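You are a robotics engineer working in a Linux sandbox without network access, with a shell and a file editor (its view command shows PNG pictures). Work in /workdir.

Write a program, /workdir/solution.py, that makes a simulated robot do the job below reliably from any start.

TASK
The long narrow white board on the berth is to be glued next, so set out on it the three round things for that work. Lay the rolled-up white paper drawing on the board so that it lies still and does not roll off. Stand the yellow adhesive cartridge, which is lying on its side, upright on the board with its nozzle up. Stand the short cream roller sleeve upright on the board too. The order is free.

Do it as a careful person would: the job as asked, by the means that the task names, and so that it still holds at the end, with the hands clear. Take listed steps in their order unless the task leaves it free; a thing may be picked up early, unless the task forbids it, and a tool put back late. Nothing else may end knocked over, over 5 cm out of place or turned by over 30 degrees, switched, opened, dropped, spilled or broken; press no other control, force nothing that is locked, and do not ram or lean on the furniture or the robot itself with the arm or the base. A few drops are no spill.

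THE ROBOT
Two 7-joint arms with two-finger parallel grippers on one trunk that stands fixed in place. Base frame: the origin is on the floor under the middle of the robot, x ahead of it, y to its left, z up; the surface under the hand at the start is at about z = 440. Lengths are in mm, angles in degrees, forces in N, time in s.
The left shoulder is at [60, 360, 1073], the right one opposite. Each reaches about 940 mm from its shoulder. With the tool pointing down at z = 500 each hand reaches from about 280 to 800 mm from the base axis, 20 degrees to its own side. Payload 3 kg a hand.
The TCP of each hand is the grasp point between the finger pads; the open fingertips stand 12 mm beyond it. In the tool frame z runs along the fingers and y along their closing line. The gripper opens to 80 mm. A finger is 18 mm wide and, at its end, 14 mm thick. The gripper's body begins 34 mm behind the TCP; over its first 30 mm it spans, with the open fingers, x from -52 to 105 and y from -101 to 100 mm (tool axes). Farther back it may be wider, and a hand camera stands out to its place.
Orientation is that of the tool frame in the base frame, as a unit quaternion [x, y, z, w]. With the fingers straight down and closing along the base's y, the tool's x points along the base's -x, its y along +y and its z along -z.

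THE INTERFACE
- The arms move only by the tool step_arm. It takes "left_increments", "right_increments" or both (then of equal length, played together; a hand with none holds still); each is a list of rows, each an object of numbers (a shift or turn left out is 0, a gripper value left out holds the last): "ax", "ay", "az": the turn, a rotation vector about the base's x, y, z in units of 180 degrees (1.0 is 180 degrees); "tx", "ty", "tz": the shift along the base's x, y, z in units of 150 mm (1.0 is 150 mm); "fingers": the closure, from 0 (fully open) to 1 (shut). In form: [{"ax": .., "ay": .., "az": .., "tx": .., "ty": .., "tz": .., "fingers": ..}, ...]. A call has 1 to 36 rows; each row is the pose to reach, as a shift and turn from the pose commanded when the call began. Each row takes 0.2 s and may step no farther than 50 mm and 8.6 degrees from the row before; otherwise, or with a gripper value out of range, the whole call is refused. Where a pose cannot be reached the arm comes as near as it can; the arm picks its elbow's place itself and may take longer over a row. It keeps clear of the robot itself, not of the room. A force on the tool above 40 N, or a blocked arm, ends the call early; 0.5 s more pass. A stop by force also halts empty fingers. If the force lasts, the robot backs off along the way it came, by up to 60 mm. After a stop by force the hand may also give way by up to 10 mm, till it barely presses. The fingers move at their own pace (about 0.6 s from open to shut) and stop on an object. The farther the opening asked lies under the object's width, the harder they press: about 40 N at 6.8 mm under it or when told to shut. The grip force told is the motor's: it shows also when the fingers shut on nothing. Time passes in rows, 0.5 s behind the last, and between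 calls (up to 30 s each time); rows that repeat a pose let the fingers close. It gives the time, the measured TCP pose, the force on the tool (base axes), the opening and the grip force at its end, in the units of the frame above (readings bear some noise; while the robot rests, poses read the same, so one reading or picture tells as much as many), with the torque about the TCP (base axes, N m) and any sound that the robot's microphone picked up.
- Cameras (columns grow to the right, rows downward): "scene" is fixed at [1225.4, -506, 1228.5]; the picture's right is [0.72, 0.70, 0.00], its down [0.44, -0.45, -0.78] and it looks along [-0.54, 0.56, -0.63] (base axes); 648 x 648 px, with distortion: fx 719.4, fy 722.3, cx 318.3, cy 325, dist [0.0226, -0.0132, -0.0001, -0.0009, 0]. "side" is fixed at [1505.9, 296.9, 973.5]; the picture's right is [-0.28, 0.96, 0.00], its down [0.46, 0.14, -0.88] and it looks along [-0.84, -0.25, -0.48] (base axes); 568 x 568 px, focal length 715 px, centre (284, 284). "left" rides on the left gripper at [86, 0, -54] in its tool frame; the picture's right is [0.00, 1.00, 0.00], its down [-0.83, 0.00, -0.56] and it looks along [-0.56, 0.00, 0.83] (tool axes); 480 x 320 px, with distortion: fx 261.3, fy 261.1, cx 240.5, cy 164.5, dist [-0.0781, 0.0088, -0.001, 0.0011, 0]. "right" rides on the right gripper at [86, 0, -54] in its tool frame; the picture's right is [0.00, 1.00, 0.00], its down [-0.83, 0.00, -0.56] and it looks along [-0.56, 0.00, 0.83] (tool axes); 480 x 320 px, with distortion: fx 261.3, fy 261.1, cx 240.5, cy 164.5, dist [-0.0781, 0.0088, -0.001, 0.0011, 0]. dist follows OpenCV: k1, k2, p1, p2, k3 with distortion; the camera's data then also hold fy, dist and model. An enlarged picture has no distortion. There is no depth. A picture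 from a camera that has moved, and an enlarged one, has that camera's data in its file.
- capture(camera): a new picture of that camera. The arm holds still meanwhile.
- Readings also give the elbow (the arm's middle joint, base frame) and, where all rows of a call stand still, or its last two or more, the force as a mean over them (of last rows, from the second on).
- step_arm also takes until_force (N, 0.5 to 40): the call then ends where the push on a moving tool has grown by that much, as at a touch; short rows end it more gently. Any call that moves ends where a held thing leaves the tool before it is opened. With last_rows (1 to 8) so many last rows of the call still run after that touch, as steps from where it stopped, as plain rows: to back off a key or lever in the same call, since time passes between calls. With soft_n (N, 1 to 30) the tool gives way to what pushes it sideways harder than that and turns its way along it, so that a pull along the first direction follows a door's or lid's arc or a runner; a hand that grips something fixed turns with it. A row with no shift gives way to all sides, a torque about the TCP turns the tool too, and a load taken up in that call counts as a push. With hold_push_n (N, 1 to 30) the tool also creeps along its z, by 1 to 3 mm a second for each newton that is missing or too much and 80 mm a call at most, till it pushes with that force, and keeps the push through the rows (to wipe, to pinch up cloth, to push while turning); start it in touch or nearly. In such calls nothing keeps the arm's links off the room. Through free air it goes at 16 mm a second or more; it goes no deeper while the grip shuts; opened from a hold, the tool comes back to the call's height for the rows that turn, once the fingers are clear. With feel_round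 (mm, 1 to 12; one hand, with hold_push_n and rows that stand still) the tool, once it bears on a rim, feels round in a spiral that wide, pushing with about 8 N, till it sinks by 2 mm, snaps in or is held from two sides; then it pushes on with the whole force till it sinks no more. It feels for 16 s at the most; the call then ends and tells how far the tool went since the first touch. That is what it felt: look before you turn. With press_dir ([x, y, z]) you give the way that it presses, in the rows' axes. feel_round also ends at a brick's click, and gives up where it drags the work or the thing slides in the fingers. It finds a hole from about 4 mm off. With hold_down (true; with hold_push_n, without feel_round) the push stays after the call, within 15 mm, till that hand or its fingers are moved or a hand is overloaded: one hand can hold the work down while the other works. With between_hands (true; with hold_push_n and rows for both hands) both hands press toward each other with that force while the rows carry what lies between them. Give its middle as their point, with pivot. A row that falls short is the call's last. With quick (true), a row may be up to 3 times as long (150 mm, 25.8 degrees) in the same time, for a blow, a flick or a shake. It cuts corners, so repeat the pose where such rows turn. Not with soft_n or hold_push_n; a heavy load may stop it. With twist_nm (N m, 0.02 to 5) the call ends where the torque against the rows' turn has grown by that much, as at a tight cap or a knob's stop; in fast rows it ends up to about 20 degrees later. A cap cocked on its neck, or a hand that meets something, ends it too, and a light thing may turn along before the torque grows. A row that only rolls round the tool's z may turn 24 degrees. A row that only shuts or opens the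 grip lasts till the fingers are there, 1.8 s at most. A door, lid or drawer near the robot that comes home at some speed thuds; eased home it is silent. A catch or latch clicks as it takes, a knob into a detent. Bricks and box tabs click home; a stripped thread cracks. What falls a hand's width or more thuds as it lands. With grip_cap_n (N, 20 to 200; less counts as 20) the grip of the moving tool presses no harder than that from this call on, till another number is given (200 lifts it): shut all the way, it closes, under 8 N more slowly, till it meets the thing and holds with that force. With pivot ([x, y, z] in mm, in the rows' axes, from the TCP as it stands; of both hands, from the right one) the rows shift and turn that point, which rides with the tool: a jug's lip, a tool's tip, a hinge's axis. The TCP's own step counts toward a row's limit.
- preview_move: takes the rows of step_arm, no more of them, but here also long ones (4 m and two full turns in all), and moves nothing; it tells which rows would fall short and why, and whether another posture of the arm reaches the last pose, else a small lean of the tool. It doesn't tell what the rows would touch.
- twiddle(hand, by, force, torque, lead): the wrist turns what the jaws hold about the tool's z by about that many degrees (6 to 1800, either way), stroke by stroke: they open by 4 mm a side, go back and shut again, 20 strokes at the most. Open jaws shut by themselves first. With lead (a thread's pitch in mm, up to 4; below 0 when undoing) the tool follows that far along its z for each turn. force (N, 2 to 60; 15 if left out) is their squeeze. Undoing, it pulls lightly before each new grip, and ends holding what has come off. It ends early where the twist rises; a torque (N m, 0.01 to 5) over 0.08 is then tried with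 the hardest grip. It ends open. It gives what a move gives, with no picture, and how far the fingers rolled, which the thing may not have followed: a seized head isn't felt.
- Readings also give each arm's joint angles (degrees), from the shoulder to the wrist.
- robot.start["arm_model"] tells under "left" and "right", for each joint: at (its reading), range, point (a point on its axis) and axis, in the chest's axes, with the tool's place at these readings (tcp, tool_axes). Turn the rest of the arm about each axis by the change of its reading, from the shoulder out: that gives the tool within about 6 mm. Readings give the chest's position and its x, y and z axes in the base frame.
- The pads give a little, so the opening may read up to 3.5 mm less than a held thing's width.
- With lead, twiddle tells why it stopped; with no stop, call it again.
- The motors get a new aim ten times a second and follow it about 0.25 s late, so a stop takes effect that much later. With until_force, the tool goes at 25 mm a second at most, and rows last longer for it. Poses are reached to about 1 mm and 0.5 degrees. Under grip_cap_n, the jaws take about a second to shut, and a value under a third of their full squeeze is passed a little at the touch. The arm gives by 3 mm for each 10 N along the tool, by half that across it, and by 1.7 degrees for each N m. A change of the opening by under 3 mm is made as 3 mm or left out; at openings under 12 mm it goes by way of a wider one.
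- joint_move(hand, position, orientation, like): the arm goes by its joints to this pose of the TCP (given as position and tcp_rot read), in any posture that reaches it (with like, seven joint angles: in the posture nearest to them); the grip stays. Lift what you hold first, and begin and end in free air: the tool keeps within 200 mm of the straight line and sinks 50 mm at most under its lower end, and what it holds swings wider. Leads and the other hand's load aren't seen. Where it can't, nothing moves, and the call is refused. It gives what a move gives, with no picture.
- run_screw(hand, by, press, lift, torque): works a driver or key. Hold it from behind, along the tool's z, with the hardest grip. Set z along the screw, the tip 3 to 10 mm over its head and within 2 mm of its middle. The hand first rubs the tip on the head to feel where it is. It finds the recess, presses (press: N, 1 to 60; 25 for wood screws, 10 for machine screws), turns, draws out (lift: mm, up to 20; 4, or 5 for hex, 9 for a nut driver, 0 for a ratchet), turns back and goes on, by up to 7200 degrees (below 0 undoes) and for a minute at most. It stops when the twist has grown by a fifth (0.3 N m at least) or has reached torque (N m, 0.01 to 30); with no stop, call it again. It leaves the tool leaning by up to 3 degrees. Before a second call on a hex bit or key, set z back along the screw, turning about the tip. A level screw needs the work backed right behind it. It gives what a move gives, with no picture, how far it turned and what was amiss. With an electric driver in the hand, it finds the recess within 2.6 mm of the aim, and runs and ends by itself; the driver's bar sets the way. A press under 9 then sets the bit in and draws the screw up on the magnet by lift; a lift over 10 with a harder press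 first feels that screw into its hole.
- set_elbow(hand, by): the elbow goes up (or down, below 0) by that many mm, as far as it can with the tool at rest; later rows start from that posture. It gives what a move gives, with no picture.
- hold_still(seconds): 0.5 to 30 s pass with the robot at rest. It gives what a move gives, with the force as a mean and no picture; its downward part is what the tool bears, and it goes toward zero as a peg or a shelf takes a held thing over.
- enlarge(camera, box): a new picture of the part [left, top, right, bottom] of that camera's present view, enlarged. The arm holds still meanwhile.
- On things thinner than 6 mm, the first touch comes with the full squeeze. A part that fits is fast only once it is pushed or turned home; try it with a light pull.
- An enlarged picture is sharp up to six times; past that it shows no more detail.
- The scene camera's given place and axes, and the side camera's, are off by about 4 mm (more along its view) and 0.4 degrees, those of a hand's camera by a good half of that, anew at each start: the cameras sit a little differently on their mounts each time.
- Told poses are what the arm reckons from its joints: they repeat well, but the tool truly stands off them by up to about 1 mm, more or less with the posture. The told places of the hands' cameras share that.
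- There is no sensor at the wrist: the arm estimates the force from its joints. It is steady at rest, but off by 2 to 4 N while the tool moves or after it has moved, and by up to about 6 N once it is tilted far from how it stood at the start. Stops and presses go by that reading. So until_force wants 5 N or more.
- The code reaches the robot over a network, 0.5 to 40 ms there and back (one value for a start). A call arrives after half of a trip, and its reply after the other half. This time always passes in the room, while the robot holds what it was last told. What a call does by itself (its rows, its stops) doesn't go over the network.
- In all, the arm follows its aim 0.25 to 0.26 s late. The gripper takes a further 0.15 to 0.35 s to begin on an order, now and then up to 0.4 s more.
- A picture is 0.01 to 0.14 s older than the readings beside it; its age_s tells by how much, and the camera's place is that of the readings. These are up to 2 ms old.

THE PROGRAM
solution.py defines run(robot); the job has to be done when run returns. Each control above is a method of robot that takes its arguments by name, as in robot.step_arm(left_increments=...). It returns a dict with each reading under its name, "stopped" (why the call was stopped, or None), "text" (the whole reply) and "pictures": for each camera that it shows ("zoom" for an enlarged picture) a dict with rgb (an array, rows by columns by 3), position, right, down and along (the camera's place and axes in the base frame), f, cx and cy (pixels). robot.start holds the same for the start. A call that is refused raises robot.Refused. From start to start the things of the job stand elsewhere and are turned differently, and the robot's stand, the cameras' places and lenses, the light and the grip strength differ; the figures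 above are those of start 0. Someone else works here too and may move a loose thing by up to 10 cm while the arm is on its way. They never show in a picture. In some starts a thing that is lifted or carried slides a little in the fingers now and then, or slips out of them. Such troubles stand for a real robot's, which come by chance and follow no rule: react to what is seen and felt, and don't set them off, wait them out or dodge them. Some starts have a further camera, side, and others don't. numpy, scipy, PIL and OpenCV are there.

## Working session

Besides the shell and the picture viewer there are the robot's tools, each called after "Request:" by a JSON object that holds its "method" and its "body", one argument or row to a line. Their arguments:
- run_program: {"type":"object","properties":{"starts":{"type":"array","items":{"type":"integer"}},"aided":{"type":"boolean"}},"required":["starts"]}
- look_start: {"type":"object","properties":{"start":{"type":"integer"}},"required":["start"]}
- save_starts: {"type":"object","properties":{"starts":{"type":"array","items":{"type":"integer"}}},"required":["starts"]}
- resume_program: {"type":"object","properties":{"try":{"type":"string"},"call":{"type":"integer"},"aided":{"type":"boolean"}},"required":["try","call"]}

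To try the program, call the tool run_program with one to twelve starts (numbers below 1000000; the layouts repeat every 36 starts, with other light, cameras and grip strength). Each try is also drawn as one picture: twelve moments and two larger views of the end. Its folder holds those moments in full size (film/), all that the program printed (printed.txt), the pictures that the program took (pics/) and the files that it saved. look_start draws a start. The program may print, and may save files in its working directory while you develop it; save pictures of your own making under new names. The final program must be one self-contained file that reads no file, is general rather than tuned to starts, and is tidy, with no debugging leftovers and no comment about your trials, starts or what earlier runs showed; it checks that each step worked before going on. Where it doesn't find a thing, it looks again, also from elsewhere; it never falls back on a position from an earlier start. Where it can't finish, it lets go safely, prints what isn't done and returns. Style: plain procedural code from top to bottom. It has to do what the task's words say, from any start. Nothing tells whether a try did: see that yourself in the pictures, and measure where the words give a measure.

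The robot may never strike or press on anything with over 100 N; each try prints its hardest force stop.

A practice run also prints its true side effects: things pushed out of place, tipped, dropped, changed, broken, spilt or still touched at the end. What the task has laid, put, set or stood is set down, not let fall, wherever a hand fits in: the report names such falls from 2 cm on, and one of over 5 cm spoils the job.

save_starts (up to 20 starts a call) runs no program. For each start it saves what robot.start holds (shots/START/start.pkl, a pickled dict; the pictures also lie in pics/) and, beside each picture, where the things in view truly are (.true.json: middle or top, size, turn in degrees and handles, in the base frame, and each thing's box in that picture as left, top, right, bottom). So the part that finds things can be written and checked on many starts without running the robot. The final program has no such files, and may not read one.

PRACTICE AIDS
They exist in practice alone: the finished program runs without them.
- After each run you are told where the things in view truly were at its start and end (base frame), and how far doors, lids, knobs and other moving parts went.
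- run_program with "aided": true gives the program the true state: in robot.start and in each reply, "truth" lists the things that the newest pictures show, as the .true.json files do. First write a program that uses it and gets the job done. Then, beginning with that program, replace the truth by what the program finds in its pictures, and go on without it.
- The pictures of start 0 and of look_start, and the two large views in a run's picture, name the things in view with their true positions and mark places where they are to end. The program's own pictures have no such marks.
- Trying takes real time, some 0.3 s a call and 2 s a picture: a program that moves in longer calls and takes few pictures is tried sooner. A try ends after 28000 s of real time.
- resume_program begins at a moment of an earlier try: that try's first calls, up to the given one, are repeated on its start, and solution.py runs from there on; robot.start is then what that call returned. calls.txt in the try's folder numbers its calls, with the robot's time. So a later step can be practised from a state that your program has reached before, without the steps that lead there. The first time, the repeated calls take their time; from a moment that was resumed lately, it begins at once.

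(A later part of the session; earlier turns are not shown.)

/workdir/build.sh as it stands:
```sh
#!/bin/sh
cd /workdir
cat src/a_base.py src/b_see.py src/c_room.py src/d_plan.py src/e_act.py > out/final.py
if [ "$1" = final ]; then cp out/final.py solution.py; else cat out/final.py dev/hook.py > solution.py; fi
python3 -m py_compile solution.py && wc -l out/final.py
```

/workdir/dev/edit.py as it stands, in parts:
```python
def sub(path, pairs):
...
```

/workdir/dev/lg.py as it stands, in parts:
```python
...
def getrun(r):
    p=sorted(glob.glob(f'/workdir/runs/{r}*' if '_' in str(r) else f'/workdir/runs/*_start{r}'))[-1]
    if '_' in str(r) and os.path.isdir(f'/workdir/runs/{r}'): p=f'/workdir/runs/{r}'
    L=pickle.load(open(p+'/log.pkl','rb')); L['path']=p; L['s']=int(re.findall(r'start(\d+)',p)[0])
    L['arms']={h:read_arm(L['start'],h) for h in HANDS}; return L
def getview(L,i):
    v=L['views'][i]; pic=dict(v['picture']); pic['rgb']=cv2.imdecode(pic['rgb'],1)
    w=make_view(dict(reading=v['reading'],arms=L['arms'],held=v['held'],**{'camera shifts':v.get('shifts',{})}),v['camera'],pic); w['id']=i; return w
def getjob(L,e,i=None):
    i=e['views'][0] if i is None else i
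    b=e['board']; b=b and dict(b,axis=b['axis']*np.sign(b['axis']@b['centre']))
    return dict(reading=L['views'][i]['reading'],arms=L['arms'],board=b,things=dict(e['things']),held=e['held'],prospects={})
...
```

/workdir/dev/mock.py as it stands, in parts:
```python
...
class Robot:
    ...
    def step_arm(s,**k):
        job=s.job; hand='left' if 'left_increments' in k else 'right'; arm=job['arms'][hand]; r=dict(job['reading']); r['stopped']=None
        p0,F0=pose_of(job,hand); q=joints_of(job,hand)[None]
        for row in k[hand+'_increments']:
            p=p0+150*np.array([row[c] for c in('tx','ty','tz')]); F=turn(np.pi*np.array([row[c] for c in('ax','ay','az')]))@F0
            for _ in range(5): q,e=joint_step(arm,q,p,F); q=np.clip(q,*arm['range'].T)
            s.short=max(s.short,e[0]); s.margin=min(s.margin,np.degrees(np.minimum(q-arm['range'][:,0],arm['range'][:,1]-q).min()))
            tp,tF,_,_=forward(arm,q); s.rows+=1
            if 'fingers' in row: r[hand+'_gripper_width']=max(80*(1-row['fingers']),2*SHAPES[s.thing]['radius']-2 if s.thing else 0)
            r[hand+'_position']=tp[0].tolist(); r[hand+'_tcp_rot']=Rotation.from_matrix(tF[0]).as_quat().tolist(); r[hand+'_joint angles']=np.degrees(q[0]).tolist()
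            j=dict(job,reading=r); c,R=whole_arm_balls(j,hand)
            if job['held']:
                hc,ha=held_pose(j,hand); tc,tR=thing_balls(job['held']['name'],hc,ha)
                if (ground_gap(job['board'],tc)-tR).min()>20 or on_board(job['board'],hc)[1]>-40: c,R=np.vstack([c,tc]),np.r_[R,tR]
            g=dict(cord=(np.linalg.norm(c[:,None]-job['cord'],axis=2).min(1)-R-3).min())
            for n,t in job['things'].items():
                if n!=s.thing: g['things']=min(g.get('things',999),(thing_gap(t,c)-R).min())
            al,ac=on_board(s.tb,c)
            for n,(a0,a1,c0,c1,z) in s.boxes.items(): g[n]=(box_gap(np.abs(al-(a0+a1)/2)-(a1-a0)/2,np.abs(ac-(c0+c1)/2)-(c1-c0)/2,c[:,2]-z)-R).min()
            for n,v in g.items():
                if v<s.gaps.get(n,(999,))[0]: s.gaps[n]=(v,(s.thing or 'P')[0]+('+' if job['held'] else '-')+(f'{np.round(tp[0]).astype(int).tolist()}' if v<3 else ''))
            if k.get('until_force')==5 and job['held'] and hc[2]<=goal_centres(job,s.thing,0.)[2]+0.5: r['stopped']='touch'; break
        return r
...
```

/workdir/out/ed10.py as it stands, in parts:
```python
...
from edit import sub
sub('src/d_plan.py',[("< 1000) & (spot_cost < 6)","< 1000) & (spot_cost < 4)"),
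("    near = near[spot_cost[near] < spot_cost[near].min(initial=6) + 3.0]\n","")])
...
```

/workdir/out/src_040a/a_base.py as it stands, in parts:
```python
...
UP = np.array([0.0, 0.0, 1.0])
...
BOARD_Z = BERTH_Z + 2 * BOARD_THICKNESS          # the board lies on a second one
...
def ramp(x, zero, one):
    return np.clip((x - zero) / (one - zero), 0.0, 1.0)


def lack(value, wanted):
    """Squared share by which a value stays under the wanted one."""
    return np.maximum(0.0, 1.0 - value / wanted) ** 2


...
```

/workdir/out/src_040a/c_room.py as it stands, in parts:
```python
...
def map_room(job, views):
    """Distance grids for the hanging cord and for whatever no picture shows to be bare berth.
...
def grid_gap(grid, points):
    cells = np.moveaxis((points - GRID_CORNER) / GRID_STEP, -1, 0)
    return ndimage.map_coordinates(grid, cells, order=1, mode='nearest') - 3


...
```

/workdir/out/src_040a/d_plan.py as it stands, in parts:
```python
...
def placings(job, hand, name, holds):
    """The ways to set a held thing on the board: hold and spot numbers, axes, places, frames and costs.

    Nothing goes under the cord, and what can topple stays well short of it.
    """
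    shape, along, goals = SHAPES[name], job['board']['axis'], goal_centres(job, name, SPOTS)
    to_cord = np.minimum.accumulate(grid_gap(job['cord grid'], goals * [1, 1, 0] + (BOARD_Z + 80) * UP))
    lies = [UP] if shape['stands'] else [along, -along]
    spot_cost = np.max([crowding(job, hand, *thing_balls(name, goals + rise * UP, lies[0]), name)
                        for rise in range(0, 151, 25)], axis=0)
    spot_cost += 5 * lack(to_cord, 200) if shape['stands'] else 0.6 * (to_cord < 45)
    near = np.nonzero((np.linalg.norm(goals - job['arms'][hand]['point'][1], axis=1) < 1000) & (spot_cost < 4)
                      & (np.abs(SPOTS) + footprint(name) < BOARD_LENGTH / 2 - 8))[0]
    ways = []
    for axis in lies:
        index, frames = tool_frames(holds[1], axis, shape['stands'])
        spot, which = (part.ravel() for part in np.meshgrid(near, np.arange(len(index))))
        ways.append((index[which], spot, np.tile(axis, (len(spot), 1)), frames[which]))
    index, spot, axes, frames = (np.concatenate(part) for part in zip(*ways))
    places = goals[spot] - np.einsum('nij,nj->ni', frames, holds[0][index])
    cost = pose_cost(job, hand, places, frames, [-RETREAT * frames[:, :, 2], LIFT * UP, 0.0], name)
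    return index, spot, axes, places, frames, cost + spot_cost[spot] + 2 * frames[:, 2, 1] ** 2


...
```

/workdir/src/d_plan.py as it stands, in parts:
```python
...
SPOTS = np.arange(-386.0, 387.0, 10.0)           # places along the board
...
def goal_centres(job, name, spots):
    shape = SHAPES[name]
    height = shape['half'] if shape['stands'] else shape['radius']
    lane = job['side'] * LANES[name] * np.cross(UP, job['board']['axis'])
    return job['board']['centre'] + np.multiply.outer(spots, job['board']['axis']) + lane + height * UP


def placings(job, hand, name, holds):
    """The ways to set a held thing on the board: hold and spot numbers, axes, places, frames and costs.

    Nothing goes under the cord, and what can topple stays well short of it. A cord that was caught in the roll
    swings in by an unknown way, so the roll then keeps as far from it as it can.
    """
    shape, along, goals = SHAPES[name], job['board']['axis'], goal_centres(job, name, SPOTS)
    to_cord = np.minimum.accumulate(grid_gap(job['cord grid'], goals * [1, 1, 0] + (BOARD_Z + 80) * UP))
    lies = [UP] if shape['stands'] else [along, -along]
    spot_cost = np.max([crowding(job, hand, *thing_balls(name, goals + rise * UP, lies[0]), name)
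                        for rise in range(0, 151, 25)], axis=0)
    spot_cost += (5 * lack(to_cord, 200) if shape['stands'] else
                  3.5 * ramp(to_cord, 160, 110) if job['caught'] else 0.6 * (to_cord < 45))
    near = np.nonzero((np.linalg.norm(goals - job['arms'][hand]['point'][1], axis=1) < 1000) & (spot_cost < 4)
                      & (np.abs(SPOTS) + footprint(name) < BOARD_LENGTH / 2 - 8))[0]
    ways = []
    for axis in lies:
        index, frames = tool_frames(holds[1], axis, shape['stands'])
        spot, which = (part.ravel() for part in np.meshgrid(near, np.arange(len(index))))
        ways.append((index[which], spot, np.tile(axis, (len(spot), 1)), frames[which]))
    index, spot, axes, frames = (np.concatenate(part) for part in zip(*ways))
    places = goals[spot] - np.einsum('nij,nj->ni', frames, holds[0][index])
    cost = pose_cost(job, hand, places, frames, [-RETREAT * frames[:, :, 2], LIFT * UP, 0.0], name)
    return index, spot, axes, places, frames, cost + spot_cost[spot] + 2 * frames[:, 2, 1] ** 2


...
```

```bash
cd /workdir && python3 - <<'EOF'
import sys; sys.path.insert(0,'dev')
from edit import sub
sub('src/d_plan.py',[
("""    spot_cost += (5 * lack(to_cord, 200) if shape['stands'] else
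                  3.5 * ramp(to_cord, 160, 110) if job['caught'] else 0.6 * (to_cord < 45))
""","""    spot_cost += 5 * lack(to_cord, 200) if shape['stands'] else 0.6 * (to_cord < 45)
    if name == 'roll' and job['caught']:
        spot_cost -= 3 * ramp(to_cord, 100, 145)
"""),
])
EOF
cat > dev/t_tocord.py <<'EOF'
import sys,re; sys.path.insert(0,'/workdir/dev')
from lg import *
for f in sorted(glob.glob('/workdir/runs/03[2-59]_start*/printed.txt')):
    T=open(f).read(); run=f.split('/')[-2]
    if 'shed' not in T: continue
    L=getrun(run); e=[e for e in L['events'] if e['kind']=='stock'][-1]; job=getjob(L,e); map_room(job,[getview(L,i) for i in e['views']])
    g=goal_centres(job,'roll',SPOTS); t=np.minimum.accumulate(grid_gap(job['cord grid'], g * [1, 1, 0] + (BOARD_Z + 80) * UP))
    print(run,np.round(t[14:19]),SPOTS[14:19])
EOF
python3 dev/t_tocord.py;  time dev/mockall.sh v 380 389 233 216 267 184 188 203 362 378 2>&1 | sed 's/ z\[[^]]*\] x\[[^]]*\]//g' | cut -c1-400
```

```text
032_start148 [129. 119. 109.  99.  89.] [-246. -236. -226. -216. -206.]
032_start152 [136. 127. 117. 107.  98.] [-246. -236. -226. -216. -206.]
032_start167 [137. 127. 117. 108.  98.] [-246. -236. -226. -216. -206.]
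032_start197 [141. 131. 121. 111. 101.] [-246. -236. -226. -216. -206.]
032_start209 [152. 142. 132. 122. 112.] [-246. -236. -226. -216. -206.]
032_start231 [139. 129. 119. 110. 100.] [-246. -236. -226. -216. -206.]
033_start184 [132. 122. 112. 102.  92.] [-246. -236. -226. -216. -206.]
033_start188 [122. 112. 102.  93.  83.] [-246. -236. -226. -216. -206.]
033_start203 [143. 133. 123. 113. 103.] [-246. -236. -226. -216. -206.]
033_start216 [134. 124. 114. 104.  94.] [-246. -236. -226. -216. -206.]
033_start233 [144. 134. 124. 114. 105.] [-246. -236. -226. -216. -206.]
033_start267 [142. 133. 123. 113. 103.] [-246. -236. -226. -216. -206.]
034_start149 [139. 129. 119. 109.  99.] [-246. -236. -226. -216. -206.]
034_start151 [131. 121. 111. 101.  91.] [-246. -236. -226. -216. -206.]
035_start362 [141. 131. 121. 111. 101.] [-246. -236. -226. -216. -206.]
035_start378 [129. 120. 110. 100.  91.] [-246. -236. -226. -216. -206.]
035_start380 [143. 133. 123. 114. 104.] [-246. -236. -226. -216. -206.]
039_start380 [146. 137. 127. 117. 108.] [-246. -236. -226. -216. -206.]
039_start389 [149. 139. 129. 119. 109.] [-246. -236. -226. -216. -206.]
184 YYY | S r1.0 h[-5.2, 0.0, 31.5] r0.1 @-326 0.9 r0.5 | C r2.2 h[-25.0, 0.0, 2.0] r0.2 @-386 1.5 r0.5 r0.3 | R r2.2 h[40.0, 0.0, 2.0] r0.3 shedTruez[0.2, 0.6, -0.7] @-236 3.0 r0.5 r0.4 | PUSH r0.3 r0.3 || cord20c+ thin15r+ plug-4r-[386, -379, 458] mg8 sh0 rows425 31s
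188 YYY | S r1.3 h[-0.0, 0.0, 32.0] r0.1 @-326 1.2 r0.5 | C r2.6 h[-25.0, 0.0, 2.0] r0.2 @-386 1.7 r0.5 r0.3 | R r4.1 h[40.0, 0.0, 2.0] r0.3 shedTruez[-0.0, 0.5, -0.9] @-236 3.4 r0.4 r0.4 | PUSH r0.3 r0.3 || cord15r+ thin15r+ plug11r- mg2 sh0 rows420 28s
203 YYY | S r0.8 h[-0.0, 0.0, 32.0] r0.2 @-326 0.8 r0.5 | C l1.9 h[-15.0, 0.0, 2.0] r0.3 r0.4 @-386 1.4 r0.4 | R r0.8 h[40.0, 0.0, 2.0] r0.3 r0.3 shedTruez[0.1, 0.5, -0.9] @-236 0.2 r0.4 r0.5 | PUSH r0.3 r0.3 || cord15r+ thin15r+ mg5 sh0 rows455 29s
216 YYY | S r0.8 h[-0.0, 0.0, 32.0] r0.1 @-326 0.8 r0.5 | C l2.0 h[-15.0, 0.0, 2.0] r0.3 r0.4 @-386 1.5 r0.5 | R r1.6 h[40.0, 0.0, 2.0] r0.3 r0.2 shedTruez[0.1, 0.5, -0.9] @-236 1.0 r0.4 r0.4 | PUSH r0.3 r0.3 || cord19r+ thin15r+ mg5 sh0 rows446 29s
233 YYY | S l1.1 h[10.3, 0.0, 30.2] r0.2 r0.4 @-326 1.0 r0.4 r0.3 | C l1.9 h[-15.0, 0.0, 2.0] r0.4 @-386 1.5 r0.5 | R r1.2 h[60.0, 0.0, 2.0] r0.3 r0.2 shedTruez[0.1, 0.7, -0.7] @-236 0.2 r0.4 r0.5 | PUSH r0.3 r0.3 || cord17r+ thin15r+ mg2 sh0 rows534 41s
267 YYY | S r0.8 h[5.2, 0.0, 31.5] r0.1 @-326 0.8 r0.5 | C r1.7 h[-15.0, 0.0, 2.0] r0.2 @-386 1.3 r0.5 r0.3 | R r0.9 h[40.0, 0.0, 2.0] r0.3 shedTruez[0.2, 0.7, -0.7] @-226 0.5 r0.5 r0.4 | PUSH r0.3 r0.3 || cord18r+ thin15r+ mg1 sh0 rows430 27s
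362 YYY | S r0.9 h[-0.0, 0.0, 32.0] r0.1 @-326 0.8 r0.5 | C r1.7 h[-15.0, 0.0, 2.0] r0.2 @-386 1.3 r0.8 r0.3 | R r1.0 h[40.0, 0.0, 2.0] r0.3 shedTruez[0.2, 0.5, -0.9] @-236 0.8 r0.3 r0.5 | PUSH r0.3 r0.3 || cord20r+ thin15r+ plug19r- mg0 sh84 rows450 38s
378 YYY | S r1.6 h[10.3, 0.0, 30.2] r0.4 @-326 1.0 r0.4 | C r2.1 h[-15.0, 0.0, 2.0] r0.2 @-386 1.4 r0.9 r0.3 | R r4.1 h[40.0, 0.0, 2.0] r0.3 shedTruez[0.2, 0.7, -0.7] @-236 2.0 r0.5 r0.3 | PUSH r0.3 r0.3 || cord18r+ thin15r+ mg0 sh5 rows432 25s
380 YYY | S r0.8 h[-0.0, 0.0, 32.0] r0.1 @-326 0.8 r0.4 | C r1.9 h[-15.0, 0.0, 2.0] r0.2 @-386 1.5 r0.5 r0.3 | R r0.5 h[40.0, 0.0, 2.0] r0.3 shedTruez[0.2, 0.5, -0.9] @-236 0.0 r0.4 r0.4 | PUSH r0.3 r0.3 || cord19r+ thin15r+ mg8 sh0 rows416 30s
389 YYY | S r0.7 h[-0.0, 0.0, 32.0] r0.1 @-316 0.7 r0.4 | C r1.1 h[-15.0, 0.0, 2.0] r0.2 @-386 0.7 r0.4 r0.3 | R r0.4 h[39.4, 0.0, 8.9] r0.3 shedTruez[0.1, 0.5, -0.8] @-236 -0.3 r0.4 r0.4 | PUSH r0.3 r0.3 || cord19r+ thin15r+ mg8 sh0 rows422 40s
real	2m51.960s
user	5m30.927s
sys	0m1.180s
```

```bash
cd /workdir && sed -i "s/            s.short=max(s.short,e\[0\]);/            if e[0]>6 and os.environ.get('SH'): print('short',hand,s.thing,bool(job['held']),np.round(p),round(e[0]),np.round(np.degrees(q[0])))\n            s.short=max(s.short,e[0]);/" dev/mock.py && SH=1 python3 dev/mock.py q 362 | cut -c1-300; grep -n " e[0-9][0-9]* " runs/035_start362/printed.txt | grep -v " e[0-3] " | cut -c1-220
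```

```text
short right None False [661. -73. 454.] 25 [27. 99. -3. 46.  5. 34. 24.]
short right None False [666. -72. 454.] 48 [27. 99. -3. 43.  5. 35. 24.]
short right None False [671. -72. 454.] 67 [27. 99. -3. 40.  4. 37. 24.]
short right None False [676. -72. 454.] 84 [26. 99. -3. 37.  4. 38. 24.]
362 YYY | S r0.9 r0.1 @-326 0.8 r0.5 | C r1.7 r0.2 @-386 1.3 r0.8 r0.3 | R r1.0 r0.3 shedTruez[0.2, 0.5, -0.9] @-236 0.8 r0.3 r0.5 | PUSH r0.3 r0.3 || cord20r+ thin15r+ plug19r- mg0 sh84 rows450 32s
41:[77|238]  send r 16 [373, 139, 565] z [-0.0, 0.0, -1.0] e13 q [60, 67, -2, 99, 7, 15, 53] w 21.4 g 18 F [-1, 0, 1] stopped in row 12 (right hand): the force on the tool changed by as much as was asked; the
64:[117|332]  send r 12 [315, 91, 613] z [0.0, 1.0, -0.1] e13 q [-5, 87, 35, 113, 102, 53, -22] w 47.3 g 42 F [-1, -3, 1] stopped in row 9 (right hand): the force on the tool changed by as much as was asked; the 
91:[179|504]  send r 13 [506, 99, 502] z [0.0, 0.0, -1.0] e14 q [57, 85, -11, 72, 27, 26, 27] w 30.3 g 20 F [-1, 0, -1] stopped in row 10 (right hand): the force on the tool changed by as much as was asked; the
```

```bash
cd /workdir && ./build.sh
```

```text
1570 out/final.py
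```

Request:
{"method": "run_program", "body": {
  "starts": [229,244,396,400,404,411,413,416,419]
}}

```text
start 229: the simulator could not run this start; take another

start 244: the program ran to its end; ended at 220 s after 97 calls; force stops 0; side effects: none; picture: runs/040_start244/film.png
truly, at the start (base frame, mm): roller sleeve middle [734.0, -113.0, 490.0], turned 132.0 degrees; lining board middle [700.0, 136.0, 473.0], turned -86.0 degrees; rolled joinery drawing middle [526.0, -256.0, 456.0], turned -165.0 degrees; bonding adhesive cartridge middle [538.0, -30.0, 463.0], turned -108.0 degrees; work light cord middle [622.0, 31.0, 796.0]; lining board middle [720.0, 148.0, 451.0], turned -87.0 degrees; oak wedge middle [610.0, 340.0, 454.0], turned -103.0 degrees; brass tee middle [533.0, 339.0, 459.0], turned -95.0 degrees; work light plug middle [400.0, -500.0, 482.0], turned 0.0 degrees; parts crate middle [480.0, 395.0, 502.0], turned -87.0 degrees; brass hinge middle [610.0, 455.0, 447.0], turned -79.0 degrees; door catch middle [525.0, 455.0, 455.0], turned -99.0 degrees; bronze union middle [640.0, 505.0, 469.0], turned -90.0 degrees; deck cleat middle [440.0, 455.0, 460.0], turned -87.0 degrees
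truly, at the end (base frame, mm): roller sleeve middle [374.0, 142.0, 534.0], turned 132.0 degrees; lining board middle [700.0, 136.0, 473.0], turned -86.0 degrees; rolled joinery drawing middle [465.0, 95.0, 500.0], turned 3.0 degrees; bonding adhesive cartridge middle [314.0, 99.0, 600.0], turned 175.0 degrees; work light cord middle [607.0, 33.0, 794.0]

start 396: the program ran to its end; ended at 224 s after 106 calls; force stops 0; side effects: none; picture: runs/040_start396/film.png
truly, at the start (base frame, mm): roller sleeve middle [666.0, -151.0, 490.0], turned 59.0 degrees; lining board middle [650.0, 186.0, 473.0], turned -86.0 degrees; rolled joinery drawing middle [495.0, -189.0, 466.0], turned 151.0 degrees; bonding adhesive cartridge middle [488.0, 20.0, 463.0], turned -108.0 degrees; work light cord middle [568.0, 95.0, 797.0]; oak wedge middle [560.0, 390.0, 454.0], turned -103.0 degrees; brass tee middle [483.0, 389.0, 459.0], turned -95.0 degrees; lining board middle [670.0, 198.0, 451.0], turned -88.0 degrees; parts crate middle [430.0, 445.0, 502.0], turned -87.0 degrees; brass hinge middle [560.0, 505.0, 447.0], turned -79.0 degrees; oak wedge middle [390.0, 390.0, 454.0], turned -99.0 degrees; door catch middle [475.0, 505.0, 455.0], turned -99.0 degrees; bronze union middle [590.0, 555.0, 469.0], turned -90.0 degrees; work light plug middle [350.0, -450.0, 482.0], turned 0.0 degrees; deck cleat middle [390.0, 505.0, 460.0], turned -87.0 degrees; brass elbow middle [310.0, 385.0, 460.0], turned -89.0 degrees
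truly, at the end (base frame, mm): roller sleeve middle [322.0, 187.0, 534.0], turned 59.0 degrees; lining board middle [650.0, 186.0, 473.0], turned -86.0 degrees; rolled joinery drawing middle [391.0, 142.0, 500.0], turned 4.0 degrees; bonding adhesive cartridge middle [263.0, 146.0, 600.0], turned -162.0 degrees; work light cord middle [561.0, 91.0, 797.0]

start 400: the program ran to its end; ended at 209 s after 94 calls; force stops 0; side effects: none; picture: runs/040_start400/film.png
truly, at the start (base frame, mm): roller sleeve middle [679.0, -179.0, 490.0], turned -157.0 degrees; lining board middle [650.0, 136.0, 473.0], turned -86.0 degrees; rolled joinery drawing middle [422.0, -395.0, 466.0], turned 162.0 degrees; bonding adhesive cartridge middle [488.0, -30.0, 463.0], turned -108.0 degrees; work light cord middle [577.0, 26.0, 797.0]; lining board middle [670.0, 148.0, 451.0], turned -88.0 degrees; oak wedge middle [560.0, 340.0, 454.0], turned -103.0 degrees; brass tee middle [483.0, 339.0, 459.0], turned -95.0 degrees; parts crate middle [430.0, 395.0, 502.0], turned -87.0 degrees; oak wedge middle [390.0, 340.0, 454.0], turned -99.0 degrees; brass hinge middle [560.0, 455.0, 447.0], turned -79.0 degrees; door catch middle [475.0, 455.0, 455.0], turned -99.0 degrees; small clamp middle [298.0, -64.0, 449.0], turned -80.0 degrees; bronze union middle [590.0, 505.0, 469.0], turned -90.0 degrees; brass elbow middle [310.0, 335.0, 460.0], turned -89.0 degrees; deck cleat middle [390.0, 455.0, 460.0], turned -87.0 degrees
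truly, at the end (base frame, mm): roller sleeve middle [319.0, 142.0, 534.0], turned -157.0 degrees; lining board middle [650.0, 137.0, 473.0], turned -86.0 degrees; rolled joinery drawing middle [414.0, 96.0, 500.0], turned -178.0 degrees; bonding adhesive cartridge middle [265.0, 100.0, 600.0], turned -155.0 degrees; work light cord middle [559.0, 27.0, 798.0]

start 404: the program ran to its end; ended at 264 s after 116 calls; force stops 1, the hardest at 55 N; side effects: rolled joinery drawing was let fall 3 cm into its place; picture: runs/040_start404/film.png
truly, at the start (base frame, mm): roller sleeve middle [713.0, -182.0, 490.0], turned 92.0 degrees; lining board middle [700.0, 136.0, 473.0], turned -86.0 degrees; rolled joinery drawing middle [516.0, -392.0, 468.0], turned 161.0 degrees; bonding adhesive cartridge middle [538.0, -30.0, 463.0], turned -108.0 degrees; work light cord middle [622.0, 26.0, 797.0]; lining board middle [720.0, 148.0, 451.0], turned -88.0 degrees; oak wedge middle [610.0, 340.0, 454.0], turned -103.0 degrees; brass tee middle [533.0, 339.0, 459.0], turned -95.0 degrees; parts crate middle [480.0, 395.0, 502.0], turned -87.0 degrees; oak wedge middle [440.0, 340.0, 454.0], turned -99.0 degrees; brass hinge middle [610.0, 455.0, 447.0], turned -79.0 degrees; door catch middle [525.0, 455.0, 455.0], turned -99.0 degrees; work light plug middle [400.0, -500.0, 482.0], turned 0.0 degrees; bronze union middle [640.0, 505.0, 469.0], turned -90.0 degrees; brass elbow middle [360.0, 335.0, 460.0], turned -89.0 degrees; deck cleat middle [440.0, 455.0, 460.0], turned -87.0 degrees
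truly, at the end (base frame, mm): roller sleeve middle [373.0, 140.0, 534.0], turned 91.0 degrees; lining board middle [700.0, 136.0, 473.0], turned -86.0 degrees; rolled joinery drawing middle [449.0, 96.0, 500.0], turned 3.0 degrees; bonding adhesive cartridge middle [318.0, 100.0, 600.0], turned 165.0 degrees; work light cord middle [626.0, 42.0, 801.0]

start 411: the program ran to its end; ended at 215 s after 96 calls; force stops 0; side effects: none; picture: runs/040_start411/film.png
truly, at the start (base frame, mm): roller sleeve middle [744.0, -185.0, 490.0], turned -97.0 degrees; lining board middle [700.0, 86.0, 473.0], turned -86.0 degrees; rolled joinery drawing middle [569.0, -249.0, 466.0], turned 174.0 degrees; bonding adhesive cartridge middle [538.0, -80.0, 463.0], turned -108.0 degrees; work light cord middle [605.0, -30.0, 796.0]; oak wedge middle [610.0, 290.0, 454.0], turned -103.0 degrees; brass tee middle [533.0, 289.0, 459.0], turned -95.0 degrees; parts crate middle [480.0, 345.0, 502.0], turned -87.0 degrees; brass hinge middle [610.0, 405.0, 447.0], turned -79.0 degrees; bronze union middle [640.0, 455.0, 469.0], turned -90.0 degrees; door catch middle [525.0, 405.0, 455.0], turned -99.0 degrees; oak wedge middle [440.0, 290.0, 454.0], turned -99.0 degrees; deck cleat middle [440.0, 405.0, 460.0], turned -87.0 degrees; lining board middle [720.0, 98.0, 451.0], turned -88.0 degrees; small clamp middle [348.0, -114.0, 449.0], turned -80.0 degrees; brass elbow middle [360.0, 285.0, 460.0], turned -89.0 degrees
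truly, at the end (base frame, mm): roller sleeve middle [373.0, 89.0, 534.0], turned -98.0 degrees; lining board middle [700.0, 86.0, 473.0], turned -86.0 degrees; rolled joinery drawing middle [457.0, 47.0, 500.0], turned 4.0 degrees; bonding adhesive cartridge middle [314.0, 45.0, 600.0], turned 175.0 degrees; work light cord middle [597.0, -11.0, 795.0]

start 413: the program ran to its end; ended at 240 s after 100 calls; force stops 0; side effects: none; picture: runs/040_start413/film.png
truly, at the start (base frame, mm): roller sleeve middle [677.0, 59.0, 490.0], turned 26.0 degrees; lining board middle [650.0, 186.0, 473.0], turned -86.0 degrees; rolled joinery drawing middle [510.0, -144.0, 465.0], turned 32.0 degrees; bonding adhesive cartridge middle [488.0, 20.0, 463.0], turned -108.0 degrees; work light cord middle [567.0, 88.0, 796.0]; oak wedge middle [560.0, 390.0, 454.0], turned -103.0 degrees; brass tee middle [483.0, 389.0, 459.0], turned -95.0 degrees; lining board middle [670.0, 198.0, 451.0], turned -87.0 degrees; parts crate middle [430.0, 445.0, 502.0], turned -87.0 degrees; oak wedge middle [390.0, 390.0, 454.0], turned -99.0 degrees; brass hinge middle [560.0, 505.0, 447.0], turned -79.0 degrees; drawing sheet middle [900.0, -40.0, 440.0], its own corners [[818.0, 122.0, 440.0], [720.0, -63.0, 440.0], [982.0, -202.0, 440.0], [1080.0, -17.0, 440.0]], 100% lying open; door catch middle [475.0, 505.0, 455.0], turned -99.0 degrees; bronze union middle [590.0, 555.0, 469.0], turned -90.0 degrees; deck cleat middle [390.0, 505.0, 460.0], turned -87.0 degrees; brass elbow middle [310.0, 385.0, 460.0], turned -89.0 degrees
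truly, at the end (base frame, mm): roller sleeve middle [319.0, 190.0, 534.0], turned 137.0 degrees; lining board middle [650.0, 186.0, 473.0], turned -86.0 degrees; rolled joinery drawing middle [407.0, 138.0, 500.0], turned 4.0 degrees; bonding adhesive cartridge middle [264.0, 144.0, 600.0], turned -156.0 degrees; work light cord middle [538.0, 84.0, 794.0]

start 416: the program ran to its end; ended at 217 s after 96 calls; force stops 0; side effects: none; picture: runs/040_start416/film.png
truly, at the start (base frame, mm): roller sleeve middle [684.0, -74.0, 490.0], turned -109.0 degrees; lining board middle [650.0, 136.0, 473.0], turned -86.0 degrees; rolled joinery drawing middle [501.0, -259.0, 467.0], turned 159.0 degrees; bonding adhesive cartridge middle [488.0, -30.0, 463.0], turned -108.0 degrees; work light cord middle [590.0, 40.0, 802.0]; lining board middle [670.0, 148.0, 451.0], turned -87.0 degrees; oak wedge middle [560.0, 340.0, 454.0], turned -103.0 degrees; parts crate middle [430.0, 395.0, 502.0], turned -87.0 degrees; brass hinge middle [560.0, 455.0, 447.0], turned -79.0 degrees; bronze union middle [590.0, 505.0, 469.0], turned -90.0 degrees; door catch middle [475.0, 455.0, 455.0], turned -99.0 degrees; small clamp middle [298.0, -64.0, 449.0], turned -80.0 degrees
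truly, at the end (base frame, mm): roller sleeve middle [323.0, 138.0, 534.0], turned -109.0 degrees; lining board middle [650.0, 136.0, 473.0], turned -86.0 degrees; rolled joinery drawing middle [414.0, 92.0, 500.0], turned 4.0 degrees; bonding adhesive cartridge middle [268.0, 94.0, 600.0], turned -154.0 degrees; work light cord middle [564.0, 54.0, 797.0]

start 419: the program ran to its end; ended at 403 s after 218 calls; force stops 0; side effects: none; picture: runs/040_start419/film.png
truly, at the start (base frame, mm): roller sleeve middle [696.0, -215.0, 490.0], turned -176.0 degrees; lining board middle [650.0, 186.0, 473.0], turned -86.0 degrees; rolled joinery drawing middle [448.0, -262.0, 467.0], turned -169.0 degrees; bonding adhesive cartridge middle [488.0, 20.0, 463.0], turned -108.0 degrees; work light cord middle [560.0, 93.0, 796.0]; oak wedge middle [560.0, 390.0, 454.0], turned -103.0 degrees; brass tee middle [483.0, 389.0, 459.0], turned -95.0 degrees; lining board middle [670.0, 198.0, 451.0], turned -87.0 degrees; parts crate middle [430.0, 445.0, 502.0], turned -87.0 degrees; brass hinge middle [560.0, 505.0, 447.0], turned -79.0 degrees; door catch middle [475.0, 505.0, 455.0], turned -99.0 degrees; bronze union middle [590.0, 555.0, 469.0], turned -90.0 degrees; deck cleat middle [390.0, 505.0, 460.0], turned -87.0 degrees; work light plug middle [350.0, -450.0, 482.0], turned 0.0 degrees; trim batten middle [212.0, 230.0, 449.0], turned -90.0 degrees
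truly, at the end (base frame, mm): roller sleeve middle [327.0, 186.0, 534.0], turned -169.0 degrees; lining board middle [650.0, 186.0, 473.0], turned -86.0 degrees; rolled joinery drawing middle [754.0, 168.0, 500.0], turned -176.0 degrees; bonding adhesive cartridge middle [267.0, 150.0, 600.0], turned -165.0 degrees; work light cord middle [551.0, 84.0, 795.0]
```

```bash
cd /workdir && sed -n '/grasps roll/,$p' runs/040_start404/printed.txt | cut -c1-250
```

```text
[128|365] grasps roll [('r', 2.94, [20, 0, 5], [-0.0, 0.0, -1.0], [-0.9, 0.3, 0.0]), ('r', 3.14, [40, 0, 2], [0.1, -0.2, -1.0], [0.9, -0.3, 0.2])]
[128|366]  route r [537, -400, 608] cost 0.30 top 950
[134|374]  send r 14 [537, -400, 608] z [-0.0, 0.0, -1.0] e0 q [-2, 53, 0, 126, 15, 2, 2] w 54.3 g 0 F [0, 2, 0] 
[134|377] locate roll [29] roll_ [519, -389, 469] ax[-0.93, 0.33, -0.13] m0.64 
[136|380]  send r 7 [540, -397, 534] z [-0.0, 0.0, -1.0] e0 q [-2, 66, 0, 114, 15, 3, 3] w 54.3 g 0 F [-2, 0, 0] 
[136|381] locate roll [30] roll_ [517, -394, 462] ax[-0.94, 0.35, -0.06] m0.61 
[139|388]  send r 14 [536, -402, 465] z [-0.1, 0.0, -1.0] e1 q [-4, 77, 0, 102, 14, 7, 3] w 54.3 g 0 F [-2, 0, -1] 
[142|398]  send r 3 [536, -402, 465] z [-0.1, 0.0, -1.0] e0 q [-4, 77, 0, 102, 14, 8, 3] w 30.4 g 19 F [-2, 1, 0] 
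[148|430]  send r 24 [554, -393, 527] z [0.0, 0.6, -0.8] e0 q [-26, 71, 14, 101, 51, 30, 23] w 30.0 g 19 F [0, 0, 0] 
[152|452]  send r 23 [613, -332, 531] z [0.2, 0.6, -0.8] e174 q [-21, 74, 20, 96, 62, 19, 33] w 30.4 g 19 F [-8, -8, -2] stopped in row 15 (right hand): the force on the tool passed its limit at 55 N (the readin
[158|481]  send r 25 [589, -352, 510] z [-0.0, 0.5, -0.9] e4 q [-14, 74, 11, 96, 46, 22, 23] w 30.0 g 18 F [0, 1, -2] 
[163|508]  send r 25 [561, -379, 486] z [-0.1, 0.3, -1.0] e0 q [-8, 75, 5, 98, 33, 18, 9] w 30.0 g 18 F [1, 0, -1] 
[168|535]  send r 24 [537, -402, 465] z [-0.1, 0.0, -1.0] e1 q [-1, 77, -1, 101, 22, 9, -3] w 30.0 g 18 F [0, 2, -2] 
[168|535] shed False [554, -408, 464] [0.46, 0.89, 0.0]
[170|544]  send r 3 [537, -402, 465] z [-0.1, 0.0, -1.0] e0 q [-1, 77, -1, 101, 22, 9, -3] w 54.3 g 0 F [0, 3, -1] 
[172|553]  send r 6 [544, -404, 535] z [-0.1, 0.0, -1.0] e1 q [0, 66, -2, 111, 22, 10, -3] w 54.0 g 0 F [0, 2, -1] 
[172|556]  route r [420, -140, 950] cost 0.34 top 950
[178|572]  send r 16 [420, -141, 950] z [-0.2, 0.0, -1.0] e1 q [30, -6, 0, 143, 7, 53, 24] w 54.0 g 0 F [-1, 0, -1] 
[180|586] locate roll [31, 32, 33, 34] roll_ [526, -363, 463] ax[-0.76, 0.64, 0.06] m0.57 
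[180|587] locate sleeve [31, 32, 33, 34] sleeve^ [374, 138, 534] ax[0.0, 0.0, 1.0] m0.78 
[180|588] locate cartridge [31, 32, 33, 34] cartridge^ [320, 100, 600] ax[0.0, 0.0, 1.0] m0.70 
[180|588] grasps roll [('r', 2.79, [40, 0, 2], [-0.0, 0.0, -1.0], [0.8, -0.6, -0.1]), ('r', 5.93, [-20, 0, -1], [-0.1, 0.3, -1.0], [-0.8, 0.6, 0.2])]
[180|590]  route r [502, -343, 597] cost 0.28 top 950
[190|611]  send r 21 [501, -343, 597] z [-0.1, 0.0, -1.0] e1 q [-5, 54, 2, 129, -16, 0, -127] w 54.0 g 0 F [-1, 2, -1] 
[190|614] locate roll [35] roll_ [516, -364, 457] ax[-0.75, 0.67, -0.01] m0.44 
[192|619]  send r 7 [487, -338, 518] z [0.0, 0.0, -1.0] e1 q [3, 68, -2, 122, -15, -10, -122] w 54.0 g 0 F [0, 2, -1] 
[192|620] locate roll [36] roll_ [514, -364, 460] ax[-0.69, 0.72, 0.04] m0.63 
[196|627]  send r 14 [486, -335, 463] z [-0.0, 0.0, -1.0] e0 q [1, 77, -1, 112, -14, -8, -120] w 54.0 g 0 F [-1, 2, -1] 
[198|634]  send r 3 [486, -335, 463] z [-0.0, 0.0, -1.0] e0 q [1, 77, -1, 112, -14, -8, -120] w 30.4 g 18 F [0, 2, 0] 
[203|660]  send r 19 [572, -322, 550] z [0.1, 0.5, -0.9] e0 q [-35, 74, 29, 112, 8, 3, -110] w 30.4 g 18 F [1, 1, 0] 
[208|681]  send r 19 [733, -144, 574] z [0.2, 0.5, -0.9] e1 q [-3, 82, 24, 75, 15, 16, -87] w 30.4 g 19 F [0, 1, -1] 
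[209|686] shed True [554, -406, 458] [0.46, 0.89, 0.0]
[209|686] placings [(2.6, -236, [-0.0, -0.0, -1.0], [-1.0, -0.1, 0.0])]
[209|688]  route r [508, 99, 542] cost 0.39 top 573
[215|701]  send r 19 [508, 98, 542] z [0.0, 0.0, -1.0] e1 q [59, 78, -14, 80, 32, 26, 23] w 30.4 g 18 F [-1, 2, -2] 
[217|710]  send r 3 [507, 100, 519] z [-0.0, 0.0, -1.0] e1 q [59, 82, -14, 75, 31, 26, 25] w 30.4 g 18 F [0, 0, -2] 
[218|712]  send r 13 [508, 99, 516] z [0.0, 0.0, -1.0] e29 q [59, 82, -13, 75, 31, 26, 25] w 30.4 g 18 F [-2, 0, 0] stopped in row 3 (right hand): the force on the tool changed by as much as was asked; the 
[219|715]  send r 12 [507, 99, 516] z [0.0, -0.0, -1.0] e28 q [59, 83, -14, 74, 31, 27, 25] w 30.4 g 19 F [-1, 1, -1] stopped in row 3 (right hand): the force on the tool changed by as much as was asked; the 
[220|717]  send r 3 [507, 99, 516] z [-0.0, -0.0, -1.0] e0 q [59, 83, -14, 74, 31, 27, 25] w 37.2 g 0 F [0, 1, 0] 
[222|719]  send r 3 [507, 99, 516] z [-0.0, -0.0, -1.0] e0 q [59, 83, -14, 74, 31, 27, 25] w 54.3 g 0 F [0, 1, 0] 
[224|721]  send r 6 [507, 99, 585] z [-0.0, -0.0, -1.0] e1 q [60, 70, -14, 86, 31, 27, 24] w 54.3 g 0 F [0, 2, 0] 
[226|731] locate roll [39, 40, 41, 42] roll_ [451, 96, 501] ax[1.0, 0.05, -0.01] m0.53 
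[226|732] locate sleeve [39, 40, 41, 42] sleeve^ [373, 137, 534] ax[0.0, 0.0, 1.0] m0.70 
[226|733] locate cartridge [39, 40, 41, 42] cartridge^ [319, 101, 600] ax[0.0, 0.0, 1.0] m0.70 
[226|734]  route r [420, -140, 950] cost 0.39 top 950
[234|746]  send r 15 [420, -140, 950] z [-0.2, 0.0, -1.0] e1 q [62, -7, -33, 143, 3, 53, 28] w 54.3 g 0 F [0, 1, -1] 
[236|750]  route r [508, -120, 504] cost 0.31 top 951
[241|757]  send r 15 [508, -120, 505] z [-0.0, 0.0, -1.0] e0 q [30, 72, 0, 106, 8, 2, 22] w 0.0 g 1 F [-1, 1, 1] 
[245|763]  send r 17 [508, -120, 454] z [0.0, 0.0, -1.0] e1 q [30, 81, 0, 97, 8, 2, 22] w 0.0 g 1 F [0, 2, 0] 
[249|768]  send r 18 [595, -114, 454] z [0.0, 0.0, -1.0] e0 q [27, 87, -2, 78, 6, 15, 20] w 0.0 g 2 F [-1, 1, -1] 
[253|774]  send r 17 [673, -108, 456] z [0.0, 0.0, -1.0] e5 q [24, 99, -3, 49, 5, 32, 20] w 0.0 g 1 F [-1, 1, 0] 
[256|778]  send r 10 [622, -112, 516] z [0.0, 0.0, -1.0] e1 q [26, 78, -2, 84, 6, 18, 20] w 79.4 g 0 F [1, 1, -1] 
[256|780]  route r [420, -140, 950] cost 0.32 top 950
[261|788]  send r 15 [420, -140, 950] z [-0.2, 0.0, -1.0] e1 q [28, -5, 2, 143, 8, 53, 24] w 79.4 g 0 F [0, 1, -1] 
[263|799] locate roll [43, 44, 45, 46] roll_ [450, 95, 503] ax[1.0, 0.06, -0.03] m0.54 
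[263|800] locate sleeve [43, 44, 45, 46] sleeve^ [373, 138, 534] ax[0.0, 0.0, 1.0] m0.76 
[263|802] locate cartridge [43, 44, 45, 46] cartridge^ [321, 99, 600] ax[0.0, 0.0, 1.0] m0.70 
All three are set out.
                                                                                                                                                                                                                                                          
```

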